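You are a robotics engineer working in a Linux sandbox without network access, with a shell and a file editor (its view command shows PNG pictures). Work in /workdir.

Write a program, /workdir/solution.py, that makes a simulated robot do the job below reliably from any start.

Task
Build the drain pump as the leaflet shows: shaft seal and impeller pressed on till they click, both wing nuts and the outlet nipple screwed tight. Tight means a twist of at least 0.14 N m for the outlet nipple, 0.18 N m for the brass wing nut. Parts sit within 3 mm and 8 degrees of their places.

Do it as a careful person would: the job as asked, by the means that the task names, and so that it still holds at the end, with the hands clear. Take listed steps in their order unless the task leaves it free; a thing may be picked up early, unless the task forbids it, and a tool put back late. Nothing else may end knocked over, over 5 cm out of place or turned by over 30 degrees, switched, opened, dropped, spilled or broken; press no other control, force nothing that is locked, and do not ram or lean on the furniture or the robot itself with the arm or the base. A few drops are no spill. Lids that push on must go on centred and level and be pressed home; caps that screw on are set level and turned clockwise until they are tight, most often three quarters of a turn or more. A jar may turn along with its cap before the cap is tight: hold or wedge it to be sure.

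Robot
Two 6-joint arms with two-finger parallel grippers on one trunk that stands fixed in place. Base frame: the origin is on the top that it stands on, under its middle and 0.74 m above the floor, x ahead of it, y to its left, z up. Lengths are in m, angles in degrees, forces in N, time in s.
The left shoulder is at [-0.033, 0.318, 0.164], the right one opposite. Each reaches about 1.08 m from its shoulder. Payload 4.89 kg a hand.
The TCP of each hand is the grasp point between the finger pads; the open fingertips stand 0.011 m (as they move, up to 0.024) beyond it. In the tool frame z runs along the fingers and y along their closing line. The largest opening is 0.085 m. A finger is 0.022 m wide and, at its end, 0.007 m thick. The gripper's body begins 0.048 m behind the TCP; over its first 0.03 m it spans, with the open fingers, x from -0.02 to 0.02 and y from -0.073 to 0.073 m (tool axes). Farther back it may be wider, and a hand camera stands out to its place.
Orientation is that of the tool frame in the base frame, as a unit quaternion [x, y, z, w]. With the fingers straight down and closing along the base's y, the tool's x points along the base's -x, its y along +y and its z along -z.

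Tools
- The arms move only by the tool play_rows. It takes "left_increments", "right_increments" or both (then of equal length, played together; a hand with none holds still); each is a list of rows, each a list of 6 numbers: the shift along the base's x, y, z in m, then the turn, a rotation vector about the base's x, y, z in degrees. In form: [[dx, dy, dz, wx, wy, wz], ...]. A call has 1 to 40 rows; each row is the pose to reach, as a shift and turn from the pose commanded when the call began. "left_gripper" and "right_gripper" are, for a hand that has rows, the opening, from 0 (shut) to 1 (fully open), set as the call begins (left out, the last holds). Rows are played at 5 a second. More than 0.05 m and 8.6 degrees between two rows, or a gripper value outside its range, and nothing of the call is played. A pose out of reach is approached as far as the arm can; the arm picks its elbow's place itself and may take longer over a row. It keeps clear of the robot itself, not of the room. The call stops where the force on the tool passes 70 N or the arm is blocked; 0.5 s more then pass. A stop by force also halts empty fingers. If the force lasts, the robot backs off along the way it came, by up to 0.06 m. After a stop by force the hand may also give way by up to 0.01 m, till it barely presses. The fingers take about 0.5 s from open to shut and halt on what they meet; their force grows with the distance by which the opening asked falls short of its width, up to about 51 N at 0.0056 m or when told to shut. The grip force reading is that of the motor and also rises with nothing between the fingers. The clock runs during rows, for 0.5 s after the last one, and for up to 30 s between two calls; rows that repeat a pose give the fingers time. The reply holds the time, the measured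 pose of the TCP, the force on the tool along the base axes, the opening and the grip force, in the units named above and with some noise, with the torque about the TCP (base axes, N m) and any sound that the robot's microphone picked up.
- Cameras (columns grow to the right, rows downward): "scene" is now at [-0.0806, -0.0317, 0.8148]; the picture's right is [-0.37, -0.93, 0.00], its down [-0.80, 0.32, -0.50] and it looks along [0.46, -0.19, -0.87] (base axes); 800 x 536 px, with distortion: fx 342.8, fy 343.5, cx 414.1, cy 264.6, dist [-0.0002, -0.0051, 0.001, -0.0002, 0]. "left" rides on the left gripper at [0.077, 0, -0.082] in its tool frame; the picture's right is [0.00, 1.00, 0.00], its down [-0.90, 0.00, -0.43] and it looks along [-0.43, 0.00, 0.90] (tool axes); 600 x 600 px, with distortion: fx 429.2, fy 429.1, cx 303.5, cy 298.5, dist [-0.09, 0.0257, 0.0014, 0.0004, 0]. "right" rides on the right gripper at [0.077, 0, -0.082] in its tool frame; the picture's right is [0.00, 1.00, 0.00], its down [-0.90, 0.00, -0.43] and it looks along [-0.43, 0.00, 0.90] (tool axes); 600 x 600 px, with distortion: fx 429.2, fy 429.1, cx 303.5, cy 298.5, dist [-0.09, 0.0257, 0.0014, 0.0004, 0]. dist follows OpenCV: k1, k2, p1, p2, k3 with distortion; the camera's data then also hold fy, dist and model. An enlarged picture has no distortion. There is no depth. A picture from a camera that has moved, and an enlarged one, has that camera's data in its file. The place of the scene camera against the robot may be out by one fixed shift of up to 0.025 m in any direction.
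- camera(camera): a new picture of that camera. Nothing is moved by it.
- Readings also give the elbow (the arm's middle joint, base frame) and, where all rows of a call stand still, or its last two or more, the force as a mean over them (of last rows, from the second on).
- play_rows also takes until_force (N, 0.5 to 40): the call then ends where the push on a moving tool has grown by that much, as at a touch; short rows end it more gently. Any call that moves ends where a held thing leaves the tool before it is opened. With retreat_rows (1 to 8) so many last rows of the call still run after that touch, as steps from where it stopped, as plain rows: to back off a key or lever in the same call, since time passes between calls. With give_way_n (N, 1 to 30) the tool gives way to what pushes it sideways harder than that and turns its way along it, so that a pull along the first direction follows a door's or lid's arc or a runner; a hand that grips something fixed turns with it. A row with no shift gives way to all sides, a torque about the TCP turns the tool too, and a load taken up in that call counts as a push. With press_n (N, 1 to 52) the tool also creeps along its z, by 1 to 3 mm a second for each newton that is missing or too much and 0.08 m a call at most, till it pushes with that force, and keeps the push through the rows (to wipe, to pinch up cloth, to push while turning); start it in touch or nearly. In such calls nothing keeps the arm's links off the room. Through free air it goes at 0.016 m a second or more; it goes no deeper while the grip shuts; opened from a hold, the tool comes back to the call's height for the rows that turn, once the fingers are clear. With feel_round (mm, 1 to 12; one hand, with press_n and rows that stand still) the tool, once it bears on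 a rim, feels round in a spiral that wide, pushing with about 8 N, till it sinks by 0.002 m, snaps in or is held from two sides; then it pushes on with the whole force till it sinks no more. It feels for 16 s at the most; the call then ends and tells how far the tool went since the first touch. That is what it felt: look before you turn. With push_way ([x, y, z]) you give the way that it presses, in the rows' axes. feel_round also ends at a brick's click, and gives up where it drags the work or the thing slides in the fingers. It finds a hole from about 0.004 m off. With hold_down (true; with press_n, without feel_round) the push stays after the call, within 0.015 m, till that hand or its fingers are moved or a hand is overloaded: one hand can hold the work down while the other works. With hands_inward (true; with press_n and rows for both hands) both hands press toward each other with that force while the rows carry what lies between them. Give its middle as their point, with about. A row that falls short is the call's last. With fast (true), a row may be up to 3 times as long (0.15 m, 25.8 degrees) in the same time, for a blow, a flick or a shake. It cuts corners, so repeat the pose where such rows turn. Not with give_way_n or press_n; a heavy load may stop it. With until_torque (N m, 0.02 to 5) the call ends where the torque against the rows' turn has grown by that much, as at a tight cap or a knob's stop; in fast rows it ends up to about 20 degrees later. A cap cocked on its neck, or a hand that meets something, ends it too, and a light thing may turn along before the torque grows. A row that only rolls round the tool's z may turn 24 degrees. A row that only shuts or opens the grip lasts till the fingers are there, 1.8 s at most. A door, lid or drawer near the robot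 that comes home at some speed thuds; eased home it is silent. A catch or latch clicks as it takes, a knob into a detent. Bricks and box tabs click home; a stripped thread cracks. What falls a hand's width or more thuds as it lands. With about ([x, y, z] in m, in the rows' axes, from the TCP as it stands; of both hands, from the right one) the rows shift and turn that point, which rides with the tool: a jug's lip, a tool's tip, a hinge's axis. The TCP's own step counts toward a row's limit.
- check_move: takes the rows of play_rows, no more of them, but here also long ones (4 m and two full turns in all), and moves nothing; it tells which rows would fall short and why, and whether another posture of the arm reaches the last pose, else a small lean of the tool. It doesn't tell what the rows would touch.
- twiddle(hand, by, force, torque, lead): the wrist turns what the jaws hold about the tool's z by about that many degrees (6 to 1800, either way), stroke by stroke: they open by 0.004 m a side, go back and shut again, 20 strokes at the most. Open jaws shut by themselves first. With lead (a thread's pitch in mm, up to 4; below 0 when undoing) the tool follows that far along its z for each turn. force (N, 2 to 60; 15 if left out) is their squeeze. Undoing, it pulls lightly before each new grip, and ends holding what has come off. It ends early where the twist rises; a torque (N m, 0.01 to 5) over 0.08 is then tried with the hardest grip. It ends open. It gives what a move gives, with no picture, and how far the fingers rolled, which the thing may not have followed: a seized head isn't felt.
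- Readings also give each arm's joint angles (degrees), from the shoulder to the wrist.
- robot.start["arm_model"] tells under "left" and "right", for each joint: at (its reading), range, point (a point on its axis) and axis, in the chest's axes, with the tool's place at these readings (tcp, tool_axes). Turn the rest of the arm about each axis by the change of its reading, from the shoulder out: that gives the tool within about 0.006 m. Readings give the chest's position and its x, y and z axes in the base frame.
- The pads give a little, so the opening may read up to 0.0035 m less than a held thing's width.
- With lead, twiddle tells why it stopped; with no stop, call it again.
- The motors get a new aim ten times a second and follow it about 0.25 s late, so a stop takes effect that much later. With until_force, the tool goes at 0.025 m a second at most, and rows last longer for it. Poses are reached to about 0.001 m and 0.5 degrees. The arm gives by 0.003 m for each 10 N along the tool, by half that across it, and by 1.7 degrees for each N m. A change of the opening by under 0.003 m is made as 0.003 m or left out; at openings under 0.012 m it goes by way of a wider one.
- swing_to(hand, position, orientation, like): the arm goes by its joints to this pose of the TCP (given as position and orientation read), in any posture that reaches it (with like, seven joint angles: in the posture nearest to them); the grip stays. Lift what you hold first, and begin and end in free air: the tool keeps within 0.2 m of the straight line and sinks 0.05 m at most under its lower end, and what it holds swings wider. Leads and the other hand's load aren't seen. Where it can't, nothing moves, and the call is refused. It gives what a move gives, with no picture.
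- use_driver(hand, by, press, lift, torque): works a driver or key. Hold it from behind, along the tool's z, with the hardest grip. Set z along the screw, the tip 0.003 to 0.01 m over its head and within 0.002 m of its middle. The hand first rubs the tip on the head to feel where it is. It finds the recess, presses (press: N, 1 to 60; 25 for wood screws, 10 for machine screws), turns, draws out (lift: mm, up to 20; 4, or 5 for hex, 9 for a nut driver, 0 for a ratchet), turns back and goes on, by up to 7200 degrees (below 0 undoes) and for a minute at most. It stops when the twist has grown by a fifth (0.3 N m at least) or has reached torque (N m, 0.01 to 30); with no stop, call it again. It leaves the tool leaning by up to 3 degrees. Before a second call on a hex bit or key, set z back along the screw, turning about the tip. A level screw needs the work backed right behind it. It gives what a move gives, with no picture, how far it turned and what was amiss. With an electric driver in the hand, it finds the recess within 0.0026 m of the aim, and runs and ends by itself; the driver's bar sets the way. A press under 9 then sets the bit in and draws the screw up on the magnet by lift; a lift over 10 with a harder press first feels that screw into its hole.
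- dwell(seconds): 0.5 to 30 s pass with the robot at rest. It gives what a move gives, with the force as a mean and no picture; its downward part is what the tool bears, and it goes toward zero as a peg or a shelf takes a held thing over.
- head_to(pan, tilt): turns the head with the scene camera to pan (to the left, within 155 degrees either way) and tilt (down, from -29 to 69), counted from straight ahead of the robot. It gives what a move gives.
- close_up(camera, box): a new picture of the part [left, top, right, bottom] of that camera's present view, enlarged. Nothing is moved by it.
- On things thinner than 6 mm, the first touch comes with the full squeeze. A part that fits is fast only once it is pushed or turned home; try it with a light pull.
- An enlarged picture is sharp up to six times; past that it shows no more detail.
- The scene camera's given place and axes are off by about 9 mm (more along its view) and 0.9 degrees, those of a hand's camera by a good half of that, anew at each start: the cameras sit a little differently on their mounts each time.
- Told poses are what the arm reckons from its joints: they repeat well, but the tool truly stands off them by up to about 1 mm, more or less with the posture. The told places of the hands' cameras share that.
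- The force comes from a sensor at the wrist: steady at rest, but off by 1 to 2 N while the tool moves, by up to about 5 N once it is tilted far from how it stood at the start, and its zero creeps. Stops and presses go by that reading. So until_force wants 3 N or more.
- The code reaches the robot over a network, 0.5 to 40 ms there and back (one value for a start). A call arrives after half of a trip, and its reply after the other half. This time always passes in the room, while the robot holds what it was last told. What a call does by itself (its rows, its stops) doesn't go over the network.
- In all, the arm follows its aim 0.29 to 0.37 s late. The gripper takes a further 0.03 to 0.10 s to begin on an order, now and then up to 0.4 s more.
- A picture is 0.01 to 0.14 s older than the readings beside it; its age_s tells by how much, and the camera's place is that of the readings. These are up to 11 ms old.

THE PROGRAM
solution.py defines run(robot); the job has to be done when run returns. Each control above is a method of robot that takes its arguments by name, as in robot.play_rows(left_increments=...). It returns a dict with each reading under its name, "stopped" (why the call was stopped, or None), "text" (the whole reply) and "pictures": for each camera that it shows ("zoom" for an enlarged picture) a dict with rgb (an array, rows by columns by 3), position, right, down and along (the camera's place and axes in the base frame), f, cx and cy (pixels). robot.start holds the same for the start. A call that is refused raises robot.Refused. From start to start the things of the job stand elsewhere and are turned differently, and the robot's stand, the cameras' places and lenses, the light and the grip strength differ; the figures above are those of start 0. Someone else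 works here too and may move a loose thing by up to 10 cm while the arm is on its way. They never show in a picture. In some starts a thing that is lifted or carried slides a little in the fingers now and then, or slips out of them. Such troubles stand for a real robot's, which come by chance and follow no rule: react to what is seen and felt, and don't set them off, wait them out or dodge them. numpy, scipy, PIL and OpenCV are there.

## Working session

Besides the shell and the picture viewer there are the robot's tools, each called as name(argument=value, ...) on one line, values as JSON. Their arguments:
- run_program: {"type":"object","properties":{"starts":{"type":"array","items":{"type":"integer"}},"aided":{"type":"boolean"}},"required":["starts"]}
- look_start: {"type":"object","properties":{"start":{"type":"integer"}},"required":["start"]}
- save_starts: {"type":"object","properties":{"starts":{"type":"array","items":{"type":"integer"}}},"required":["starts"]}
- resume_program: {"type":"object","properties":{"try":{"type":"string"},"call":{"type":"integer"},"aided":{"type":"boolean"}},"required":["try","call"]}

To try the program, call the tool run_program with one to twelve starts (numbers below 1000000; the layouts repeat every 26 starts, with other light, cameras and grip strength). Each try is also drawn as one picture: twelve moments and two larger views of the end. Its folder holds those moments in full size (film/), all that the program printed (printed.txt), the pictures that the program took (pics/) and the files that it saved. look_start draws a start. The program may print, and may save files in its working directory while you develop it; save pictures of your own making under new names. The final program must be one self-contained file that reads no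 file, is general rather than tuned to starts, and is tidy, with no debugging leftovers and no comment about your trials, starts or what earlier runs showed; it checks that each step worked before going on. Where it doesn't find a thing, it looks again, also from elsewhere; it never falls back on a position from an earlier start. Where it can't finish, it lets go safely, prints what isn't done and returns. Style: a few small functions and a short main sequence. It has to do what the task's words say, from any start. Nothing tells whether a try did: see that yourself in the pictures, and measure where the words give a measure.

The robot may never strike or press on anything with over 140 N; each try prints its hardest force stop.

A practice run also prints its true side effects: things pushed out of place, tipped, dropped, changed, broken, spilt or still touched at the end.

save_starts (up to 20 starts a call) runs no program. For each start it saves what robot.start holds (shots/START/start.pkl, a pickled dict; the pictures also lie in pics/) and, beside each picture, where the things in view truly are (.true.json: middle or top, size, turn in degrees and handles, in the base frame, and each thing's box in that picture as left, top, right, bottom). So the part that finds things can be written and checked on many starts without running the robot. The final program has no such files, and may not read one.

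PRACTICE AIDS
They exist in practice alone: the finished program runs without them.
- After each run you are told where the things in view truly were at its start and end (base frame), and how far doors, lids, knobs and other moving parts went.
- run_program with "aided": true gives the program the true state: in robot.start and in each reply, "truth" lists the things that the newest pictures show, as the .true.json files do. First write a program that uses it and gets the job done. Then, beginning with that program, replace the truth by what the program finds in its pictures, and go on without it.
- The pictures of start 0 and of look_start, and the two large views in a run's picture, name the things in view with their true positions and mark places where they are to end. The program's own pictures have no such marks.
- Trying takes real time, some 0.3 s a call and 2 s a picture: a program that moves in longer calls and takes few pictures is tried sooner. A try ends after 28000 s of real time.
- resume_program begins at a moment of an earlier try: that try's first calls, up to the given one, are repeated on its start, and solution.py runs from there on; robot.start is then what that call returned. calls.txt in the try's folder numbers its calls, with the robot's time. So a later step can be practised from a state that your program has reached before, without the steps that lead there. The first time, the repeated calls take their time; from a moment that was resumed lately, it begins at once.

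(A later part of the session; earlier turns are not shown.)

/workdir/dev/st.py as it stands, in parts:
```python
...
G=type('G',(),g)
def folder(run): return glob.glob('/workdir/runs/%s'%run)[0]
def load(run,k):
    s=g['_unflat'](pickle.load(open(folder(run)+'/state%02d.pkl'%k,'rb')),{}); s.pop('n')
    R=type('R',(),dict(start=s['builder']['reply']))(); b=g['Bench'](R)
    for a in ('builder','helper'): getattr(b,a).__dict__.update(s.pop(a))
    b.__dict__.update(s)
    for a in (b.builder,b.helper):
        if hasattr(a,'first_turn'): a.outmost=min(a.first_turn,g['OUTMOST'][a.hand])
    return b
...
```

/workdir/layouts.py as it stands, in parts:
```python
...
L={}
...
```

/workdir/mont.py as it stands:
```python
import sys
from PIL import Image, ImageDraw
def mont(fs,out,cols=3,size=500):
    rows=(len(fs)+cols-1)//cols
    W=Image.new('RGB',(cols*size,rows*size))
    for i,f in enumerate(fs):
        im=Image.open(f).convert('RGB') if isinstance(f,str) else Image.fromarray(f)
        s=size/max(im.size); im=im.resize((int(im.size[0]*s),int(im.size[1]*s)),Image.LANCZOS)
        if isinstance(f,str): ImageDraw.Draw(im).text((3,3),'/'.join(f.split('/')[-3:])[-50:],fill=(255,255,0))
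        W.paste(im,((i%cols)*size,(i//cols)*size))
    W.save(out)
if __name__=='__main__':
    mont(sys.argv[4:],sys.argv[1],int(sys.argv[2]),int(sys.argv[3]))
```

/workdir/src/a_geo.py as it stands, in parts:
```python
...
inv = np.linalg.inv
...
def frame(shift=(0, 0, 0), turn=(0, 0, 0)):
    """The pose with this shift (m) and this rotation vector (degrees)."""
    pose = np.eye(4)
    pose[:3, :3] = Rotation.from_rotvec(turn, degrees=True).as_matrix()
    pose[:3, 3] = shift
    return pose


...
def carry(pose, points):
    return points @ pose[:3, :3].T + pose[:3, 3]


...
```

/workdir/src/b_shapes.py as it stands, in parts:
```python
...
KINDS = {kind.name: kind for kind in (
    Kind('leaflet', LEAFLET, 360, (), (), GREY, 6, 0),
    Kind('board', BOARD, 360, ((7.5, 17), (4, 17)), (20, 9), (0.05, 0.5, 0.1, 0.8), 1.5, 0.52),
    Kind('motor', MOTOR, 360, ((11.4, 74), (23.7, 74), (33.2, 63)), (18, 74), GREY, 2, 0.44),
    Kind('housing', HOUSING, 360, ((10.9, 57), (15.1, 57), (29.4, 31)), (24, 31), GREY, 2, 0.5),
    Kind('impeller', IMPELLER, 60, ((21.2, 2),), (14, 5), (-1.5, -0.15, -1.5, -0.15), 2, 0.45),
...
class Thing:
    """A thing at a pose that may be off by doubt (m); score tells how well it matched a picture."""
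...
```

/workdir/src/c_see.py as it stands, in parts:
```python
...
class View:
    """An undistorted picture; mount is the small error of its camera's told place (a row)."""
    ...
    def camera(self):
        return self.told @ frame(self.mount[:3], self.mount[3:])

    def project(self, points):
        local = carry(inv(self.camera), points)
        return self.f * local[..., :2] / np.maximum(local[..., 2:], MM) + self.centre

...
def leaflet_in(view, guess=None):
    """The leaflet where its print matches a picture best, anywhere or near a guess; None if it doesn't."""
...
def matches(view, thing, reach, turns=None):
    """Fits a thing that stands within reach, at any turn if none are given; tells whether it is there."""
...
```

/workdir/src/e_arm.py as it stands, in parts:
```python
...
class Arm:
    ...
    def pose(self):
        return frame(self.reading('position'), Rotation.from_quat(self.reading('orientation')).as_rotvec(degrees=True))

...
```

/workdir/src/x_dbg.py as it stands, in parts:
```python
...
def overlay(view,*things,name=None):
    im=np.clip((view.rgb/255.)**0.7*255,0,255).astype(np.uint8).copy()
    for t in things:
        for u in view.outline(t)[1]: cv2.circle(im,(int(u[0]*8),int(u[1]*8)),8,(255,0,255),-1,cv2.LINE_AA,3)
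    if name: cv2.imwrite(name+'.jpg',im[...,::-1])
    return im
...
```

```bash
cd /workdir && cat dev/pp.py dev/st.py; ls runs/080_start218 runs/080_start127; cat runs/080_start218/printed.txt | head -40; cat src/y.py src/x_dbg.py
```

```text
"""pp.py RUN t0 t1 [cols size]: montage of the pictures taken between two times"""
import sys,glob,json; sys.path.insert(0,'/workdir')
from PIL import Image,ImageDraw
import numpy as np, mont
d='/workdir/runs/'+sys.argv[1]; t0,t1=map(float,sys.argv[2:4])
C=[(int(l.split()[0]),float(l.split()[1])) for l in open(d+'/calls.txt') if 'close_up' in l]
F=sorted(glob.glob(d+'/pics/*_zoom.png'),key=lambda f:int(f.split('/')[-1].split('_')[0]))
ims=[]
for (n,t),f in zip(C[-len(F):],F):
    if t0<=t<=t1:
        j=json.load(open(f[:-3]+'json')); im=Image.open(f).convert('RGB').resize((400,400)); s='#%d t=%.0f %s'%(n,t,np.round(j['position'],3))
        ImageDraw.Draw(im).text((3,3),s,fill=(255,255,0),font_size=18); ims.append(np.array(im)); print(s,f.split('/')[-1][:4],end=' | ')
mont.mont(ims,'/tmp/m.png',int(sys.argv[4]) if sys.argv[4:] else 5,int(sys.argv[5]) if sys.argv[5:] else 300)
"""load('030_start29',2) -> g, bench  (offline replay of planning and vision)"""
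import sys,glob,pickle,json,numpy as np,cv2
sys.path.insert(0,'/workdir/dev')
from data import *
np.set_printoptions(precision=3,suppress=True,linewidth=170)
g=lib(*'a_geo b_shapes c_see d_kin e_arm f_plan g_find h_hand i_build x_dbg'.split())
y=open('/workdir/src/y.py').read(); exec(y[y.index('def _unflat'):y.index('def attempt')],g)
G=type('G',(),g)
def folder(run): return glob.glob('/workdir/runs/%s'%run)[0]
def load(run,k):
    s=g['_unflat'](pickle.load(open(folder(run)+'/state%02d.pkl'%k,'rb')),{}); s.pop('n')
    R=type('R',(),dict(start=s['builder']['reply']))(); b=g['Bench'](R)
    for a in ('builder','helper'): getattr(b,a).__dict__.update(s.pop(a))
    b.__dict__.update(s)
    for a in (b.builder,b.helper):
        if hasattr(a,'first_turn'): a.outmost=min(a.first_turn,g['OUTMOST'][a.hand])
    return b
def shot(run,n):
    f=glob.glob(folder(run)+'/o%03d_*.pkl'%n)[0]; vs,t=pickle.load(open(f,'rb')); out=[]
    for d in vs:
        v=object.__new__(g['View']); v.__dict__.update(d); v.screens=[g['_unflat'](x,{}) for x in d['screens']]; v.fields={}
        v.rgb=cv2.imread(pic(run,d['call']))[...,::-1].copy()
        v.tones=np.sqrt(cv2.GaussianBlur(v.rgb.astype(np.float32),(0,0),1.0)+4); out.append(v)
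    return out,g['_unflat'](t,{})
def pic(run,call):
    C=[int(l.split()[0]) for l in open(folder(run)+'/calls.txt') if 'close_up' in l]
    F=sorted(glob.glob(folder(run)+'/pics/*_zoom.png'),key=lambda f:int(f.split('/')[-1].split('_')[0]))
    return F[C.index(call)-len(C)]
runs/080_start127:
calls.txt
film
film.png
pics
printed.txt
solution.py

runs/080_start218:
calls.txt
film
film.png
pics
printed.txt
solution.py
Setback: the seal was not under the hand.
Setback: the seal was not where it had been seen.
Setback: the ring slipped from the fingers.
Setback: the fingers missed the ring.
Setback: the ring was not where it had been seen.
Setback: the fingers met something at the ring.
Setback: the ring slipped from the fingers.
Setback: found no ring.
Setback: found no ring.
Setback: found no ring.
Setback: found no ring.
Setback: the right arm has no free way.
Setback: found no ring.
Setback: found no ring.
Gave up: found no ring. Not done: lay the ring round the boss; put the housing on; start the first wing nut; run the first wing nut down; start the second wing nut; run the second wing nut down; tighten the wing nuts; put the ball in; start the nipple; run the nipple down; tighten the nipple.

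import os,sys
RESUME=('076_start158',3)
VERBOSE=True
LAST=99
def _wrap(name,show):
    f=globals()[name]
    def g(*a,**k):
        o=f(*a,**k); s=show(o,*a,**k)
        if s: print(s)
        return o
    globals()[name]=g
_S={'n':0}
def _shot(view,*things,tag=''):
    _S['n']+=1; n='o%03d_%s'%(_S['n'],tag); overlay(view,*things,name=n)
    pickle.dump(([dict({k:x for k,x in v.__dict__.items() if k not in('rgb','tones','fields','screens')},screens=[_flat(t,{}) for t in v.screens]) for v in _S['fit'][0]],_flat(things[0],{})),open(n+'.pkl','wb')); return n
_look=Bench.look
def look(self,*a):
    v=_look(self,*a); v.call=self.robot.n-_S.get('base',0); _S['view']=v; return v
Bench.look=look
_fit=fit
def fit(views,thing,*a,**k):
    o=_fit(views,thing,*a,**k); _S['share']=o; _S['fit']=(views,thing.at(thing.pose)); return o
def _last(tag):
    v,t=_S['fit']; return '%s share %.2f %s'%(P(t.pose),_S['share'],_shot(v[0] if tag=='pump' else v[-1],t,tag=tag))
def _accepted(o,thing,twin,needs=0):
    v=_S['fit'][0]; _S['fit']=(v,twin); _S['share']=twin.score
    return '   track %s %s %s'%(thing.name,o,_last('pump' if len(v)==2 and thing.name=='motor' else thing.name))
_wrap('accept',_accepted)
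_wrap('measure_hold',lambda o,b,arm:'   holds %s %s %s hold %s'%(arm.held.name,o,_last('held'),P(inv(arm.hold)@DOWN)))
def _red(o,b):
    _S['fit']=([_S['view']],Thing(KINDS['ring'],on_pump(b,RING_SEAT))); _S['share']=o; return '   red '+_last('red')
_wrap('red_on_seat',_red)
_wrap('align',lambda o,views,thing:'   align %s %d views %s mount %s'%(thing.name,len(views),_last('cal'),np.round(views[0].mount*[1e3,1e3,1e3,1,1,1],2)))
def _tumbled(o,view,kind,point):
    _S['fit']=([view],o); _S['share']=o.score; return '   tumbled %s at %s %s'%(kind.name,np.round(point*1000),_last('tum'))
_wrap('tumbled',_tumbled)
_wrap('resting_places',lambda o,b,v,kind:'   lumps %s call %d: %s'%(kind.name,v.call,np.round(np.array(o)*1000).astype(int).tolist()[:10]))
_play=Arm.play
def play(self,rows,width=None,**o):
    p0=self.pose
    try: r=_play(self,rows,width,**o)
    except Trouble as e:
        say(self,'SLIP')
        if e.__cause__:
            print('   REFUSED',e.__cause__,np.round(np.asarray(rows),3).tolist()[:4]); f=sys._getframe(); d={'rows':np.asarray(rows),'p0':p0}
            while f:
                if f.f_code.co_name in('travel','follow'): d.update({f.f_code.co_name+k:v for k,v in f.f_locals.items() if isinstance(v,np.ndarray)})
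                f=f.f_back
            pickle.dump(d,open('refused%03d.pkl'%self.robot.n,'wb'))
        raise
    st=[f.name for f in traceback.extract_stack()[:-1] if f.name not in('shift','line','lift','play','g','<lambda>','<genexpr>')]
    if r or st[-1] not in ('grip','upward_force','follow','go_straight') or self.held and not self.holding: say(self,self.hand[0]+':'+st[-1][:9])
    if st[-1]=='follow' and (r or not alike(self.pose,displaced(p0,np.asarray(rows)[-1]),0.01,5)):
        print('   HELD UP',self.hand,'#%d'%self.robot.n,'goal',P(displaced(p0,np.asarray(rows)[-1])),'at',P(self.pose),self.joints,len(rows),self.reply['text'][:330].replace('\n',' '))
        pickle.dump((self.hand,p0,np.asarray(rows),{k:v for k,v in self.reply.items() if k!='pictures'}),open('held%03d.pkl'%self.robot.n,'wb'))
    return r
Arm.play=play
_attempt=attempt
_wrap('enter',lambda o,b,t:'   seen %s %s doubt %.3f score %.2f'%(t.name,P(t.pose),t.doubt,t.score) if t.name=='motor' or t.doubt<.02 and _S.get('k',0)>1 else None)
_expect=Arm.expect
def expect(self,goal):
    try: _expect(self,goal)
    except Trouble: print('   MISS',P(goal),self.joints,[l[:200] for l in self.reply['text'].split('\n') if 'row' in l or 'joint' in l]); raise
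Arm.expect=expect
def _state(bench):
    d=dict(bench.__dict__); d.pop('robot'); d['builder'],d['helper']=({k:v for k,v in a.__dict__.items() if k!='robot'} for a in (bench.builder,bench.helper))
    for a in ('builder','helper'): d[a]['reply']={k:v for k,v in d[a]['reply'].items() if k!='pictures'}
    return d
class _Pk(pickle.Pickler):
    def persistent_id(s,o): return o.__name__ if isinstance(o,type) and o in (Thing,Shape,Kind) else None
    def reducer_override(s,o): return NotImplemented
def _flat(o,memo):
    if id(o) in memo: return memo[id(o)]
    if isinstance(o,Kind): return ('@Kind',[_flat(x,memo) for x in o])
    if isinstance(o,(Thing,Shape)):
        memo[id(o)]=r=['@'+type(o).__name__,{}]; r[1].update({k:_flat(v,memo) for k,v in o.__dict__.items()}); return r
    if isinstance(o,dict): return {k:_flat(v,memo) for k,v in o.items()}
    if isinstance(o,list): return [_flat(v,memo) for v in o]
    return o
def _unflat(o,memo):
    if id(o) in memo: return memo[id(o)]
    if isinstance(o,tuple) and len(o)==2 and isinstance(o[0],str) and o[0]=='@Kind':
        v=[_unflat(x,memo) for x in o[1]]; k=KINDS[v[0]]
        if len(v[1].edges)==len(k.shape.edges) and len(v[1].solids)==len(k.shape.solids): return k
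        return k._replace(shape=v[1],circles=v[3],skin=v[4],tint=GREY if tuple(v[5])==GREY else v[5])
    if isinstance(o,list) and o and isinstance(o[0],str) and o[0][:1]=='@':
        memo[id(o)]=r=object.__new__({'@Thing':Thing,'@Shape':Shape}[o[0]]); r.__dict__.update({k:_unflat(v,memo) for k,v in o[1].items()}); return r
    if isinstance(o,dict): return {k:_unflat(v,memo) for k,v in o.items()}
    if isinstance(o,list): return [_unflat(v,memo) for v in o]
    return o
def attempt(bench,step,*d):
    k=_S['k']=_S.get('k',-1)+1
    if RESUME and k<RESUME[1] or k>LAST: return
    if RESUME and k==RESUME[1]:
        import glob
        s=_unflat(pickle.load(open(glob.glob('/workdir/runs/%s*/state%02d.pkl'%RESUME)[0],'rb')),{}); bench.robot.n=s.pop('n')
        for a in ('builder','helper'): getattr(bench,a).__dict__.update(s.pop(a))
        bench.__dict__.update(s); bench.lost|=s.get('dropped',set())
        for t in bench.things:
            if t is not bench.pump: t.kind=KINDS[t.name]; t.shape=t.kind.shape
    else:
        if k: bench.builder.play(np.zeros((1,6)))
        pickle.dump(_flat(dict(_state(bench),n=bench.robot.n),{}),open('state%02d.pkl'%k,'wb'))
    print('STEP %d %s call %d t=%.0f cpu=%.0f'%(k,STEPS[k][0],bench.robot.n,bench.robot.t,time.process_time()))
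    def w(bench,*d):
        try: return step(bench,*d)
        except Trouble as e:
            _S.setdefault('troubles',[]).append('%d:%s'%(k,e)); print('TROUBLE',e,[f.name for f in traceback.extract_tb(e.__traceback__)][1:]); raise
    _attempt(bench,w,*d)
    if k==1: inventory(bench)
_run=run
def run(robot):
    robot=Spy(robot); out=sys.stdout; sys.stdout=open('log.txt','w',buffering=1)
    try: _run(robot)
    except Exception: _S.setdefault('troubles',[]).append('CRASH '+traceback.format_exc()[-700:]); traceback.print_exc(file=sys.stdout)
    sys.stdout=out
    print(*[l.strip()[:200] for l in open('log.txt') if l.startswith('Gave')],'END t=%.0f pics=%d cpu=%.0f'%(robot.t,robot.pics,time.process_time()),_S.get('troubles',''))

import pickle,time,traceback
def overlay(view,*things,name=None):
    im=np.clip((view.rgb/255.)**0.7*255,0,255).astype(np.uint8).copy()
    for t in things:
        for u in view.outline(t)[1]: cv2.circle(im,(int(u[0]*8),int(u[1]*8)),8,(255,0,255),-1,cv2.LINE_AA,3)
    if name: cv2.imwrite(name+'.jpg',im[...,::-1])
    return im
def P(pose): return '(%.1f %.1f %.1f | %.1f lean %.1f)'%(*(pose[:3,3]*1000),heading(pose),lean(pose) if lean(pose)<140 else 180-lean(pose))
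class Spy:
    def __init__(s,r): s.r=r; s.start=r.start; s.Refused=r.Refused; s.truth=r.start.get('truth',[]); s.n=0; s.t=0; s.pics=0
    def __getattr__(s,k):
        def f(**a):
            o=getattr(s.r,k)(**a); s.n+=1; s.t=o.get('clock',s.t); s.pics+=k=='close_up'
            if o.get('pictures') and 'truth' in o: s.truth=o['truth']
            return o
        return f
def say(arm,tag):
    r=arm.reply; s=r['text']; i=s.lower().find('heard')
    print('  %-9s #%d t=%.0f %s w=%.1f g=%.0f F=%s T=%s %s %s'%(tag,arm.robot.n,r['clock'],P(arm.pose),arm.width*1000,arm.reading('grip_force'),arm.reading('wrist_force'),arm.reading('ft_torque'),(r['stopped'] or '')[:100],s[i:i+60].split('\n')[0] if i>=0 else ''))
def inventory(bench):
    for t in bench.things: print('   inv',t.name,P(t.pose),'doubt %.3f score %.2f'%(t.doubt,t.score))
```

View /workdir/runs/080_start218/film.png

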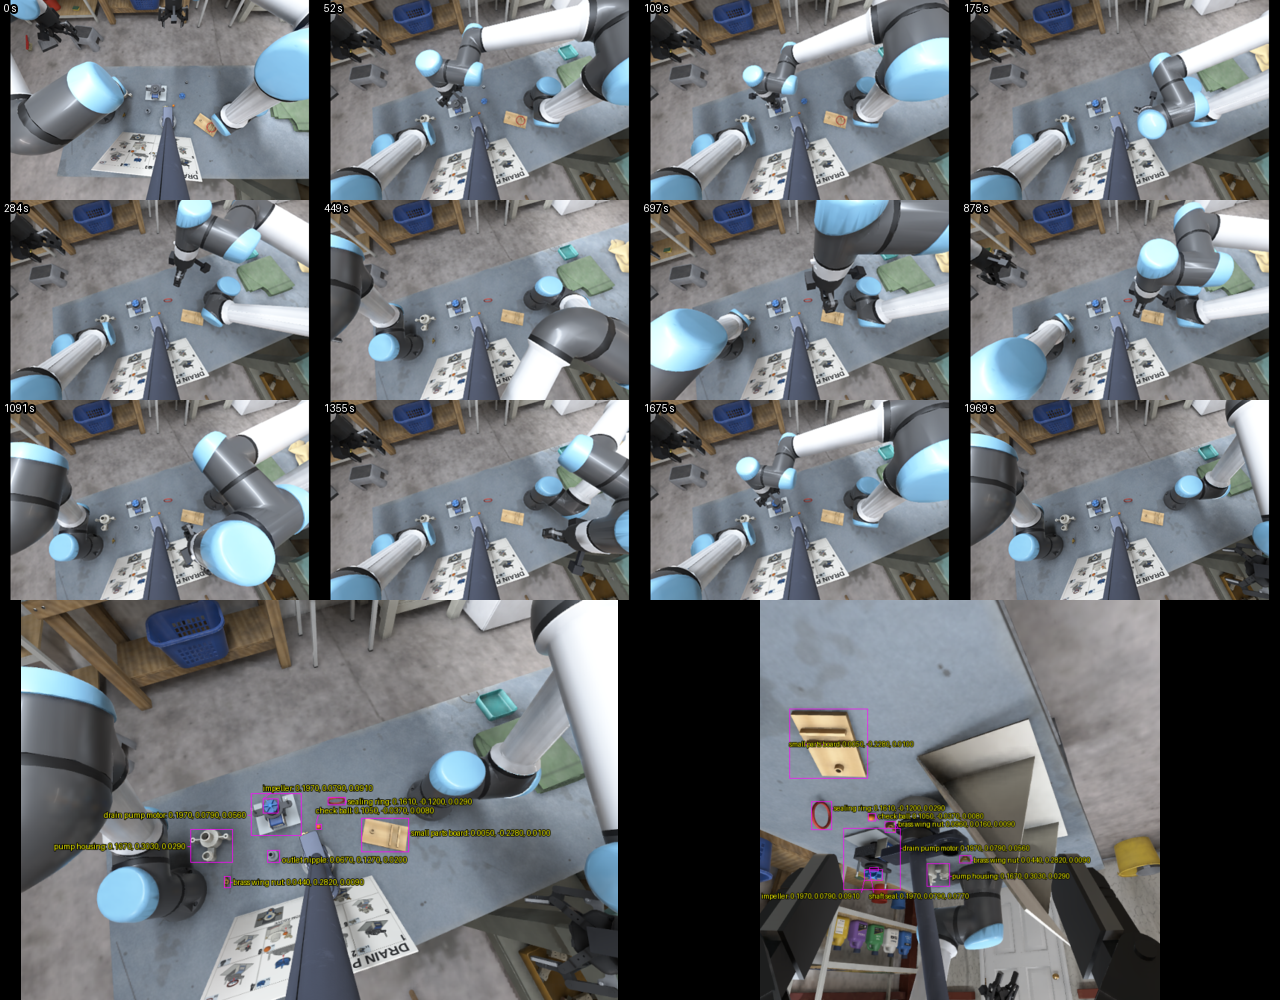

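```bash
cd /workdir && awk '$2>170 && $2<300' runs/080_start218/calls.txt | cut -c1-170 | head -120; python dev/pp.py 080_start218 170 300 6 260
```

```text
118 171.2 s play_rows
119 174.8 s play_rows
120 176.2 s play_rows
121 178.0 s play_rows
122 179.0 s play_rows
123 182.2 s play_rows
124 182.2 s close_up
125 182.3 s close_up
126 182.6 s close_up
127 183.9 s play_rows
128 187.6 s play_rows
129 187.6 s close_up
130 193.0 s play_rows
131 196.0 s play_rows
132 196.0 s close_up
133 196.0 s close_up
134 199.1 s play_rows
135 199.1 s close_up
136 203.0 s play_rows
137 204.0 s play_rows
138 205.0 s play_rows
139 206.0 s play_rows
140 207.0 s play_rows
141 207.9 s play_rows
142 208.9 s play_rows
143 210.3 s play_rows
144 214.0 s play_rows
145 215.0 s play_rows
146 216.8 s play_rows
147 216.8 s close_up
148 216.8 s close_up
149 220.6 s play_rows
150 221.6 s play_rows
151 225.4 s play_rows
152 225.4 s close_up
153 225.4 s close_up
154 225.7 s close_up
155 227.0 s play_rows
156 230.8 s play_rows
157 230.8 s close_up
158 237.0 s play_rows
159 237.0 s close_up
160 237.0 s close_up
161 238.9 s play_rows
162 239.0 s close_up
163 240.6 s play_rows
164 244.3 s play_rows
165 245.3 s play_rows
166 248.0 s play_rows
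167 248.0 s close_up
168 248.0 s close_up
169 250.0 s play_rows
170 250.0 s close_up
171 251.6 s play_rows
172 252.6 s play_rows
173 253.6 s play_rows
174 254.7 s play_rows
175 255.7 s play_rows
176 257.1 s play_rows
177 258.5 s play_rows
178 259.8 s play_rows
179 262.0 s play_rows
180 262.6 s play_rows
181 266.2 s play_rows
182 267.6 s play_rows
183 269.4 s play_rows
184 270.4 s play_rows
185 272.8 s play_rows
186 272.8 s close_up
187 272.8 s close_up
188 273.1 s close_up
189 274.5 s play_rows
190 276.9 s play_rows
191 276.9 s close_up
192 279.2 s close_up
193 283.8 s play_rows
194 288.2 s play_rows
195 288.2 s close_up
196 289.0 s close_up
197 293.0 s play_rows
198 296.8 s play_rows
199 296.8 s close_up
200 299.4 s close_up
#124 t=182 [0.205 0.003 0.247] 148_ | #125 t=182 [0.205 0.003 0.247] 149_ | #126 t=183 [0.205 0.003 0.247] 150_ | #129 t=188 [-0.13  -0.24   0.387] 154_ | #132 t=196 [ 0.044 -0.233  0.23 ] 157_ | #133 t=196 [ 0.044 -0.233  0.23 ] 158_ | #135 t=199 [ 0.028 -0.251  0.159] 161_ | #147 t=217 [-0.003 -0.242  0.23 ] 174_ | #148 t=217 [-0.003 -0.242  0.23 ] 175_ | #152 t=225 [0.204 0.004 0.248] 180_ | #153 t=225 [0.204 0.004 0.248] 181_ | #154 t=226 [0.204 0.004 0.248] 182_ | #157 t=231 [-0.166 -0.33   0.386] 185_ | #159 t=237 [ 0.071 -0.219  0.23 ] 188_ | #160 t=237 [ 0.071 -0.219  0.23 ] 189_ | #162 t=239 [ 0.087 -0.224  0.144] 191_ | #167 t=248 [ 0.067 -0.237  0.22 ] 196_ | #168 t=248 [ 0.067 -0.237  0.22 ] 197_ | #170 t=250 [ 0.073 -0.25   0.144] 200_ | #186 t=273 [0.266 0.048 0.247] 217_ | #187 t=273 [0.266 0.048 0.247] 218_ | #188 t=273 [0.266 0.048 0.247] 219_ | #191 t=277 [ 0.351 -0.15   0.386] 222_ | #192 t=279 [ 0.351 -0.15   0.386] 223_ | #195 t=288 [ 0.033 -0.156  0.387] 227_ | #196 t=289 [ 0.033 -0.156  0.387] 228_ | #199 t=297 [ 0.208 -0.069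  0.386] 231_ | #200 t=299 [ 0.208 -0.069  0.386] 232_ | 
```

View /tmp/m.png

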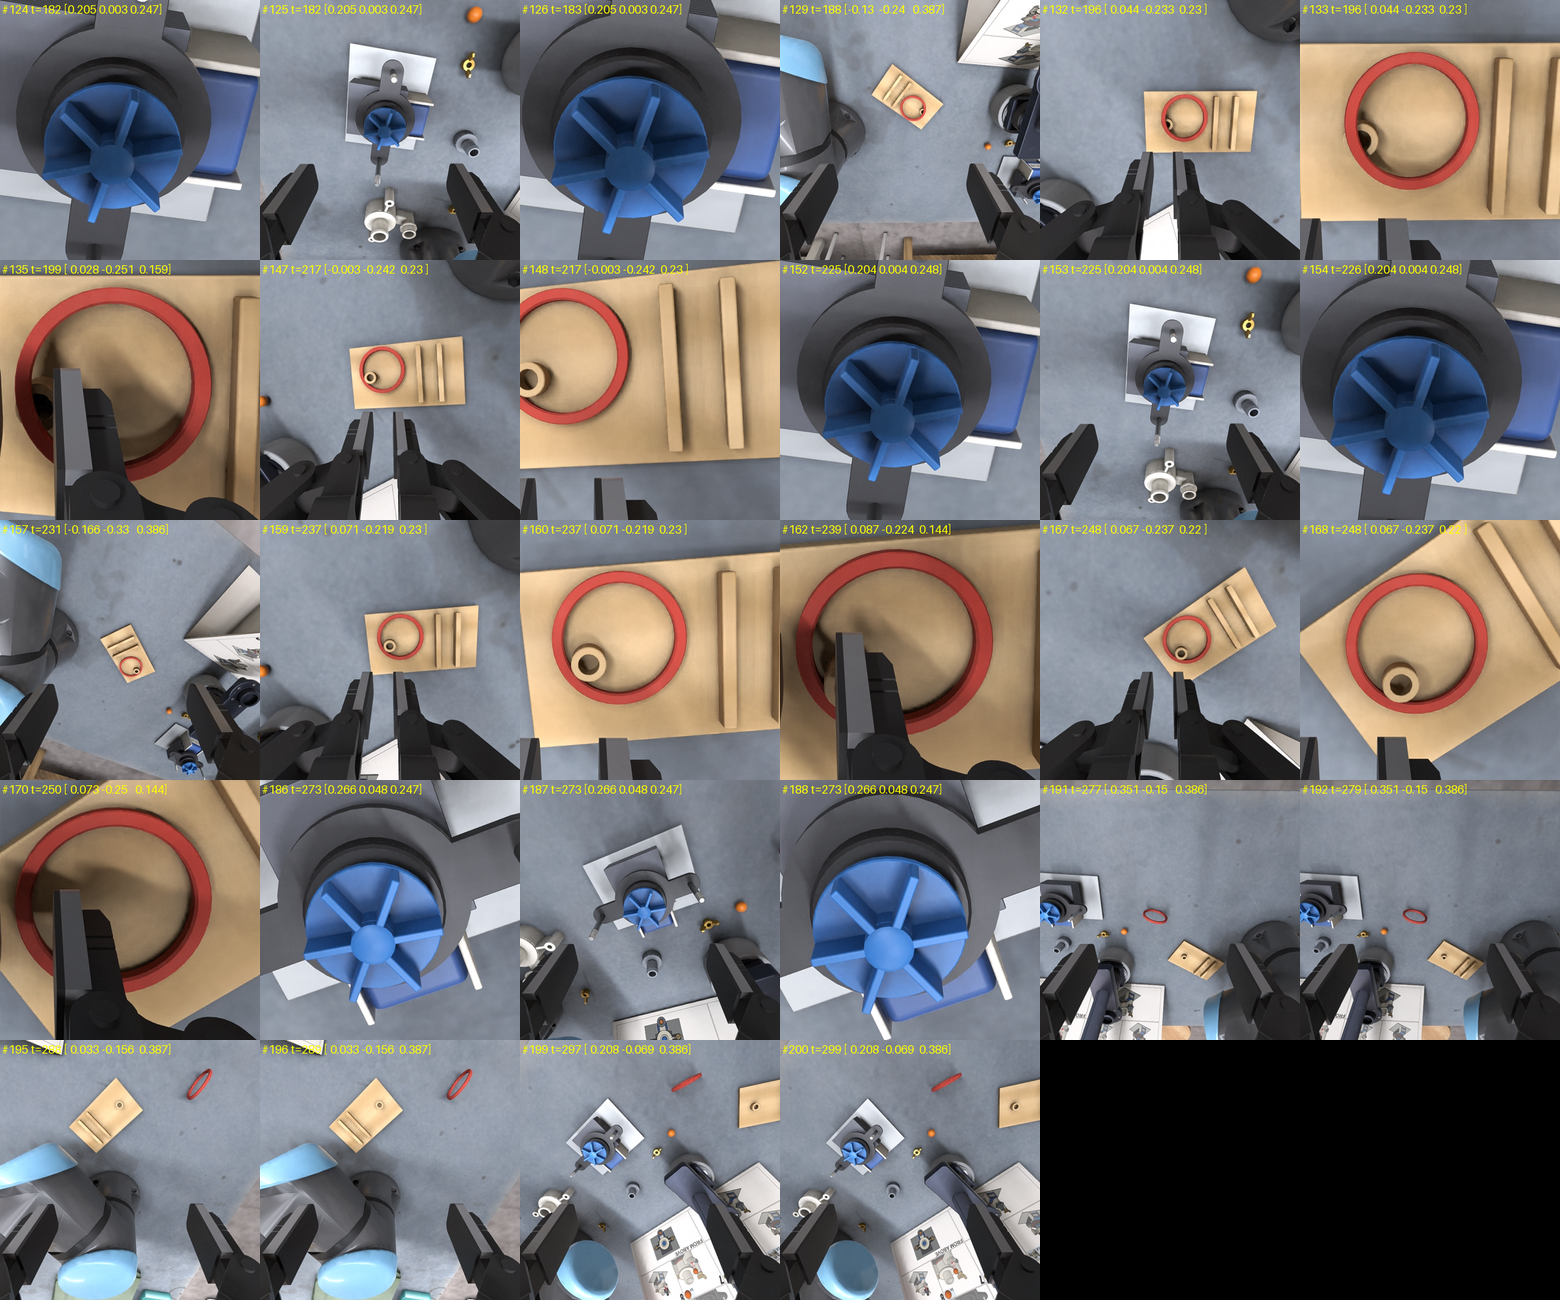

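```bash
cd /workdir && cat dev/data.py | head -40; cat dev/t160.py | head -40; cat dev/stage.py | head -60; cat src/z.py; cat runs/080_start127/printed.txt | head -20; cat src/d_kin.py | sed -n 40,82p
```

```text
import pickle,glob,cv2,numpy as np,sys
sys.path.insert(0,'/workdir')
from layouts import L
def lib(*names):
    g={}
    for n in names: exec(compile(open(f'/workdir/src/{n}.py').read(),n,'exec'),g)
    return g
def undist(p):
    if 'dist' not in p: return p
    K=np.array([[p['f'],0,p['cx']],[0,p['fy'],p['cy']],[0,0,1]]); K2=K.copy(); K2[1,1]=p['f']
    q=dict(p); q['rgb']=cv2.undistort(p['rgb'],K,np.array(p['dist']),None,K2); return q
SURV={int(f.split('start')[1].split('/')[0]):f for f in glob.glob('/workdir/runs/00[89]_start*/survey.pkl')}
def survey(s):
    import kin
    st=pickle.load(open(f'/workdir/shots/{s}/start.pkl','rb')); q={}; out=[]
    qof=lambda h,p:kin.ik(h,p,kin.down(np.array(0.)))[0]
    for h in kin.SIDE: q[h]=qof(h,np.array(st[h+'_position'])*[1,1,0]+[0,0,.39])
    q1=q['right'][0]
    for i,(k,p,r) in enumerate(pickle.load(open(SURV[s],'rb'))[0]):
        if k=='right': q[k]=qof(k,[.44,-.42,.39]); q[k][0]=q1; q[k][5]=(-135,-45,45,135)[i-5]
        if k=='left': q[k][5]=(0,80)[i-9]
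        out.append((k,undist(p),{h+'_joint angles':np.insert(q[h],2,0) for h in q}))
    return out
def truth(s,name): return [t for t in L[s] if t['name'].endswith(name)]
def mkview(g,k,p,r):
    q={h:np.delete(np.array(r[h+'_joint angles'],float),2) for h in ('left','right')}
    B={h:g['body'](h,q[h],0.085)[0] for h in q}; tool=None
    if k in B: tool=g['links'](k,q[k])[-1][0]; B[k]=B[k][:38]
    return g['View'](p,np.zeros(6),np.vstack([*B.values(),g['MAST']]),tool,0.085)
def tpose(g,t):
    pose=g['frame']((*t['centre'][:2],t['foot_top_z'][0]),(0,0,t['yaw']))
    return pose@g['frame']({'housing':(0,0.0215,0),'board':(.04,0,0)}.get(t['name'].split()[-1],(0,0,0)))
def tr(s,name):
    return truth(s,{'ring':'sealing ring'}.get(name,name))
import time
exec(open('/workdir/solution.py').read())
def mk(ql,qr,things,wl=.085,wr=.0144):
    class R:
        Refused=Exception; start={}
    for h,q,w in (('left',ql,wl),('right',qr,wr)):
        p=links(h,q)[-1][0]; R.start.update({h+'_position':p[:3,3],h+'_orientation':Rotation.from_matrix(p[:3,:3]).as_quat(),h+'_width':w,h+'_joint angles':np.insert(q,2,0)})
    b=Bench(R); b.helper.outmost=-30; b.builder.outmost=-75
    for n,x,y,t,d in things: b.things.append(Thing(KINDS[n],frame((x,y,0),(0,0,t)),d))
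    b.pump=b.named('motor')[0]; b.pump.shape=MOTOR.plus(HOUSING,(0,0,.0712))
    b.loose={n:len(b.named(n)) for n in KINDS}; return b
TH=[('motor',.217,.001,109,.002),('leaflet',-.181,.113,90,.012),('nipple',.126,.213,0,.002),('ball',.139,-.119,0,.012),('board',-.042,-.147,86,.012)]
b=mk(np.array([-60.1,-24.5,98,73.8,90,0]),np.array([77.8,31.5,106.6,160.4,80.8,159.]),TH)
feet=np.array([(.008,.147),(.03,.284),(.194,.14),(.28,.05),(.28,-.05),(.139,-.119),(.078,-.182),(-.08,-.25),(-.086,.32)])
sides = ConvexHull(np.vstack([FEET, feet])).equations; b.ground = GROUND[(GROUND[:, :2] @ sides[:, :2].T + sides[:, 2] < -0.02).all(1)]
a=b.builder; nut=Thing(KINDS['nut'],frame((.032,.274,.023),(0,0,-79)),.002); a.held,a.hold,a.opening,a.asked=nut,inv(a.pose)@nut.pose,.028,.008
if __name__=='__main__':
  st=joints_for('right',backed(a.pose))[0]; c=clearance(b,a,st,a.width)[0]; print('start',st.round(),c.min().round(3),c.argsort()[:5],np.sort(c)[:5].round(3))
  for m in (ROOMY,TIGHT):
    b.margin=m; a.missed=[]
    for k in range(4):
        t=time.time(); plan,good=landing(b,a,nut,a.hold,a.opening); end=joints_for('right',backed(plan.poses[-1]))[0]
        try: p=route(b,a,st,end,a.width); r=len(p)
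        except Trouble as e: r=e
        print(m,good,plan.poses[-1][:3,3].round(2),end.round(),plan.wait.round(),r,round(time.time()-t,1))

def _target(bench,where):
    if where[0]=='board': return bench.named('board')[0].pose@frame(np.array(where[1:4])*MM,(0,0,where[4]))
    if where[0]=='pump': return bench.pump.pose@frame(np.array(where[1:4])*MM,(0,0,where[4]))
    return free_spots(bench,bench.builder.held)[where[1]]@frame((0,0,where[3]*MM),(0,0,where[4]))
def _drop(bench,name,where,tilt):
    arm=bench.builder
    if not arm.holding: fetch(bench,name)
    t=_target(bench,where); poses=[t@spin(k)@frame(turn=(tilt*(name=='nut'),tilt*(name!='nut'),0))@inv(arm.hold) for k in ((0,180) if name=='nut' and where[0]!='table' else range(0,360,30))]
    plan=choose(bench,arm,[[backed(p),p] for p in poses],0,arm.opening,arm.load,[x for x in bench.things if x.name in('board','motor')])
    if not plan: print('NO DROP PLAN'); return False
    go(bench,plan,plan.poses[-1]); print('DROP at',P(arm.held.pose))
    with contextlib.suppress(Trouble): arm.grip(arm.opening)
    return True
def _again(bench,name):
    free_hands(bench); fetch(bench,name)
def _stage(bench):
    dead=set()
    for name,where,tilt in SCENES:
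        if name in dead: continue
        print('SCENE',name,where,tilt,'call',bench.robot.n,'t=%.0f'%bench.robot.t)
        if bench.builder.held and bench.builder.held.name!=name: free_hands(bench)
        try:
            if not _drop(bench,name,where,tilt): _S.setdefault('troubles',[]).append(name+' nodrop'); continue
        except Trouble as e: print('TROUBLE staging',e)
        for k in range(9):
            try: _again(bench,name); print('RECOVERED',name,'t=%.0f'%bench.robot.t); _S.setdefault('troubles',[]).append('%s ok%d'%(name,k)); break
            except Trouble as e:
                print('TROUBLE',e,[f.name for f in traceback.extract_tb(e.__traceback__)][1:])
                if 'found no' in str(e): k=3; dead.add(name); bench.loose[name]=len(bench.named(name)); _S.setdefault('troubles',[]).append(name+' UNFOUND'); break
        else: dead.add(name); _S.setdefault('troubles',[]).append(name+' FAILED')
        if name=='nut' and name in dead: dead.discard(name); bench.things[:]=[t for t in bench.things if t.name!='nut']; dead.add(name)
survey.__defaults__=(8,)
STEPS=STEPS[:RESUME[1]]+(('stage',_stage),)

_room=room_at
def _pre(bench):
    global room_at
    for name in ('seal','nut','ball','nipple','impeller','housing'):
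        try:
            survey(bench,[name]); t=bench.named(name)[0]
            look_over(bench,grasp_plan(bench,bench.builder,t,TILTS,True),t)
            room_at=lambda *a:_room(*a)-_room(*a).flat[0]
            print('RAKE',name,P(t.pose),rake_out(bench,t)); room_at=_room
            survey(bench,[name]); print('NOW',[P(x.pose) for x in bench.named(name)])
        except Trouble as e: print('TROUBLE',e); free_hands(bench)
STEPS=STEPS[:3]+(('x',_pre),)
Setback: the impeller was not under the hand.
Setback: the impeller was not where it had been seen.
Setback: the impeller slipped from the fingers.
Setback: the nut slipped from the fingers.
Setback: the nut slipped from the fingers.
Setback: the ball was not where it had been seen.
Setback: the ball was not where it had been seen.
Setback: the right arm was held up on its way.
Setback: the ball slipped from the fingers.
Setback: the fingers met something at the ball.
Setback: the fingers met something at the ball.
Setback: the fingers met something at the ball.
Setback: the fingers met something at the ball.
Setback: the fingers met something at the ball.
Setback: the fingers met something at the ball.
Setback: the ball was not where it had been seen.
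Setback: found no ball.
Gave up: found no ball. Not done: put the ball in; start the nipple; run the nipple down; tighten the nipple.
    x, z = tools[:, :3, 0], tools[:, :3, 2]
    centre = tools[:, :3, 3] - FLANGE * z - SHOULDER[hand]
    with np.errstate(invalid='ignore'):
        turn = np.arctan2(centre[:, 1], centre[:, 0]) - s * np.arcsin(OFFSET / norm(centre[:, :2], axis=1))
        out = np.c_[np.cos(turn), np.sin(turn), 0 * turn]
        bend = np.arccos(dot(z, s * np.cross(UP, out)))
        pitch = np.arctan2(-dot(z, out), -z[:, 2])
        link = np.cos(pitch)[:, None] * out - np.sin(pitch)[:, None] * UP
        ahead, above = dot(centre - WRIST * link, out), (centre - WRIST * link)[:, 2]
        elbow = np.arccos((ahead ** 2 + above ** 2 - UPPER ** 2 - FORE ** 2) / (2 * UPPER * FORE))
    shoulder = np.arctan2(ahead, above) - np.arctan2(FORE * np.sin(elbow), UPPER + FORE * np.cos(elbow))
    roll = np.arctan2(-s * dot(x, np.cross(z, link)), -dot(x, link))
    joints = np.degrees(np.c_[s * turn, shoulder, elbow, shoulder + elbow - pitch, bend, roll])
    joints[:, 0] = (joints[:, 0] + 180) % 360 - 180
    joints[~((joints > LIMITS[:, 0]) & (joints < LIMITS[:, 1])).all(1) | (dot(centre, out) < 0.12)] = np.nan
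    return joints


def posture(turn, roll, radius, height):
    """Joint angles that hold the fingers straight down at this distance from the arm's foot."""
    joints = joints_for('right', frame((SHOULDER['right'][0] + radius, SHOULDER['right'][1], height)) @ DOWN)[0]
    return np.r_[turn, joints[1:5], roll]


def body(hand, joints, width=OPEN, load=NOTHING):
    """The arm as a chain of balls (x, y, z, radius) for rows of joint angles, and its load (balls in tool axes)."""
    side, _, link, elbow, wrist, tool = links(hand, joints)
    base, flange = SHOULDER[hand] + 0 * side, wrist + OFFSET * side + WRIST * link
    limbs = ((base - 0.155 * UP, base - 0.155 * UP, 0.064, 1), (base - 0.1 * UP, base + 0.02 * UP, 0.06, 5),
             (base + 0.068 * side, base + 0.158 * side, 0.06, 4), (base + 0.138 * side, elbow + 0.138 * side, 0.05, 12),
             (elbow + 0.03 * side, elbow + 0.158 * side, 0.06, 4), (elbow, wrist, 0.04, 12),
             (wrist - 0.013 * side, wrist + 0.127 * side, 0.056, 4), (flange - 0.14 * link, flange, 0.04, 5),
             (flange - 0.025 * tool[:, :3, 2], flange + 0.14 * tool[:, :3, 2], 0.044, 5))
    half, tip = width / 2, fingertips(width)
    finger = ((0, 0.044 + 0.22 * width, -0.058, 0.018), (0, half + 0.014, -0.035, 0.018),
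              (0, half + 0.004, tip - 0.024, 0.013),
              (-0.006, half + 0.003, tip - 0.006, 0.006), (0.006, half + 0.003, tip - 0.006, 0.006))
    gripper = np.vstack([(0.055, 0, -0.11, 0.022), (0.082, 0, -0.097, 0.02),
                         *((x, s * y, z, r) for x, y, z, r in finger for s in SIDES), load])
    centres = [np.linspace(a, b, count, axis=1) for a, b, _, count in limbs]
    centres = np.hstack(centres + [gripper[:, :3] @ tool[:, :3, :3].transpose(0, 2, 1) + tool[:, None, :3, 3]])
    radii = np.concatenate([[r] * count for _, _, r, count in limbs] + [gripper[:, 3]])
    return np.dstack([centres, radii + 0 * centres[..., 0]])
```

```bash
cd /workdir && cat > dev/v127.py <<'E'
import sys,glob,json; sys.path.insert(0,'/workdir/dev')
from st import *
def views(run,t0,t1):
    d=folder(run); C=[(int(l.split()[0]),float(l.split()[1])) for l in open(d+'/calls.txt') if 'close_up' in l]
    F=sorted(glob.glob(d+'/pics/*_zoom.png'),key=lambda f:int(f.split('/')[-1].split('_')[0]))
    for (n,t),f in zip(C[-len(F):],F):
        if t0<=t<=t1:
            j=json.load(open(f[:-3]+'json')); j['rgb']=cv2.imread(f)[...,::-1].copy(); j.setdefault('f',j.get('fx'))
            v=G.View(j,np.zeros(6)); v.n,v.t=n,t; yield v
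if __name__=='__main__':
    for v in views('080_start127',0,3000):
        px=v.project(np.array([.292,-.051,.008]))
        if (px>5).all() and (px<595).all(): print(v.n,v.t,round(v.f),v.camera[:3,3],px.round())
E
python dev/v127.py | head -60; python - <<'E'
import sys; sys.path.insert(0,'/workdir')
from layouts import L
for t in L[23]: print(t['name'],t['centre'],t['yaw'])
E
```

```text
4 5.0 395 [-0.095 -0.024  0.803] [366. 239.]
5 5.9 825 [-0.095 -0.024  0.803] [588. 346.]
7 8.1 825 [-0.095 -0.024  0.803] [ 69. 346.]
13 22.2 399 [ 0.549 -0.284  0.511] [434. 333.]
15 27.5 399 [ 0.434 -0.14   0.387] [216. 265.]
24 57.3 399 [ 0.777 -0.367  0.387] [385. 539.]
27 67.3 399 [-0.219 -0.42   0.387] [566. 510.]
46 131.3 399 [0.145 0.077 0.387] [223. 294.]
58 156.9 521 [ 0.316 -0.364  0.24 ] [593. 514.]
127 258.5 399 [ 0.11  -0.174  0.387] [568.  88.]
263 448.5 399 [ 0.517 -0.595  0.386] [355. 544.]
278 468.1 399 [ 0.432 -0.384  0.251] [ 80. 493.]
282 470.0 399 [ 0.432 -0.385  0.227] [ 65. 519.]
355 621.9 399 [ 0.413 -0.258  0.251] [ 69. 363.]
359 623.9 399 [ 0.415 -0.259  0.226] [ 50. 386.]
375 654.1 399 [ 0.277 -0.286  0.26 ] [551. 336.]
402 730.3 399 [ 0.343 -0.318  0.26 ] [347. 456.]
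431 768.9 399 [ 0.346 -0.416  0.26 ] [464. 511.]
460 809.4 399 [ 0.404 -0.278  0.26 ] [124. 401.]
489 848.3 399 [ 0.418 -0.399  0.26 ] [161. 513.]
519 885.8 399 [ 0.269 -0.277  0.26 ] [573. 310.]
562 945.5 399 [ 0.402 -0.282  0.261] [134. 411.]
578 973.0 399 [ 0.691 -0.532  0.327] [475. 449.]
580 978.4 399 [ 0.23  -0.691  0.387] [265. 565.]
583 988.6 399 [ 0.891 -0.18   0.387] [220. 548.]
585 995.9 399 [ 0.375 -0.286  0.387] [ 99. 264.]
592 1015.6 399 [ 0.116 -0.047  0.388] [256. 292.]
596 1029.8 399 [ 0.183 -0.026  0.328] [145.  25.]
616 1085.2 399 [ 0.891 -0.18   0.386] [218. 552.]
625 1108.9 399 [ 0.079 -0.15   0.387] [397. 326.]
632 1125.1 399 [ 0.364 -0.096  0.388] [231.  25.]
633 1129.5 399 [ 0.364 -0.096  0.387] [231.  24.]
648 1152.3 399 [ 0.778 -0.368  0.386] [385. 535.]
649 1152.5 399 [ 0.778 -0.368  0.386] [385. 535.]
652 1157.0 399 [ 0.213 -0.204  0.387] [271. 290.]
653 1161.5 399 [ 0.213 -0.204  0.387] [271. 290.]
656 1165.5 399 [0.145 0.078 0.386] [223. 295.]
657 1171.7 399 [0.145 0.077 0.386] [223. 294.]
662 1176.0 399 [ 0.08  -0.09   0.387] [564.  57.]
663 1179.0 399 [ 0.08  -0.09   0.387] [564.  58.]
700 1249.3 399 [ 0.866 -0.089  0.387] [ 69. 498.]
701 1250.7 399 [ 0.866 -0.09   0.387] [ 69. 497.]
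704 1260.2 399 [0.451 0.353 0.327] [267. 391.]
705 1260.4 399 [0.451 0.353 0.327] [268. 391.]
709 1269.1 399 [ 0.158 -0.132  0.206] [557. 326.]
714 1275.5 399 [ 0.055 -0.134  0.387] [435. 321.]
715 1281.4 399 [ 0.055 -0.134  0.387] [435. 321.]
720 1285.3 399 [ 0.162 -0.232  0.388] [572.  64.]
721 1289.7 399 [ 0.162 -0.232  0.388] [572.  64.]
724 1293.1 399 [ 0.517 -0.125  0.386] [21. 90.]
725 1295.7 399 [ 0.517 -0.125  0.386] [21. 89.]
729 1303.5 399 [-0.04  -0.33   0.388] [ 20. 378.]
730 1307.5 399 [-0.04  -0.33   0.388] [ 20. 378.]
734 1311.4 399 [ 0.184 -0.055  0.386] [187. 146.]
735 1311.8 399 [ 0.184 -0.055  0.386] [187. 146.]
738 1317.2 399 [-0.22  -0.359  0.387] [526. 513.]
739 1317.5 399 [-0.221 -0.359  0.387] [526. 513.]
807 1409.0 399 [ 0.127 -0.006  0.385] [503. 110.]
814 1418.9 399 [0.084 0.166 0.326] [226. 311.]
819 1424.6 399 [0.084 0.167 0.326] [226. 311.]
drain pump motor [0.354, -0.29, 0.056] 106.0
sealing ring [0.171, -0.136, 0.022] -35.0
pump housing [0.452, -0.499, 0.029] -48.0
check ball [0.235, -0.133, 0.017] 40.0
shaft seal [0.268, -0.37, 0.006] -142.0
impeller [0.188, -0.333, 0.007] 39.0
brass wing nut [0.525, -0.704, 0.009] 150.0
brass wing nut [0.597, -0.641, 0.009] 30.0
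outlet nipple [0.452, -0.644, 0.02] -49.0
leaflet [0.503, -0.102, 0.133] -42.0
small parts board [0.195, -0.154, 0.01] -35.0
```

```bash
cd /workdir && cat > /tmp/a.py <<'E'
import sys; sys.path.insert(0,'/workdir/dev')
from v127 import *
import mont
V={v.n:v for v in views('080_start127',0,1200) if v.n in(4,13,15,46,592,625,652,656,585,596)}
leaf=G.leaflet_in(V[4]); print(G.P(leaf.pose))
for n in (13,15):
    l=G.leaflet_in(V[n],leaf); print(n,l and G.P(l.pose))
true=G.Thing(G.KINDS['leaflet'],G.frame((.503,-.102,0),(0,0,-42)))
ims=[]
for n in (46,592,625,652,656,585):
    v=V[n]; b=G.Thing(G.KINDS['ball'],G.frame((.292,-.051,0))); ok=G.matches(v,b,.015)
    print(n,ok,b.score,G.P(b.pose),G.carry(G.inv(true.pose),b.pose[:3,3]),G.carry(G.inv(leaf.pose),b.pose[:3,3]))
    ims.append(G.overlay(v,b,true))
mont.mont(ims,'/tmp/m.png',3,500)
E
python /tmp/a.py
```

```text
(523.8 -109.2 0.0 | -44.1 lean 0.0)
13 (491.6 -98.8 0.0 | -43.5 lean 0.0)
15 (497.2 -111.3 0.0 | -42.2 lean 0.0)
46 False 0.29073061082926904 (295.6 -43.0 0.0 | 0.0 lean 0.0) [-0.194 -0.095  0.   ] [-0.21  -0.111  0.   ]
592 True 0.8060276169210135 (292.7 -41.9 0.0 | 0.0 lean 0.0) [-0.197 -0.096  0.   ] [-0.213 -0.112  0.   ]
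625 True 0.7689852622242116 (292.3 -46.6 0.0 | -0.0 lean 0.0) [-0.194 -0.1    0.   ] [-0.21  -0.116  0.   ]
652 True 0.7222399838743165 (285.8 -44.4 0.0 | -0.0 lean 0.0) [-0.2   -0.103  0.   ] [-0.216 -0.119  0.   ]
656 True 0.7864558908477607 (296.0 -42.2 0.0 | -0.0 lean 0.0) [-0.194 -0.094  0.   ] [-0.21 -0.11  0.  ]
585 True 0.8106588452948879 (285.7 -62.2 0.0 | -0.0 lean 0.0) [-0.188 -0.116  0.   ] [-0.204 -0.132  0.   ]
```

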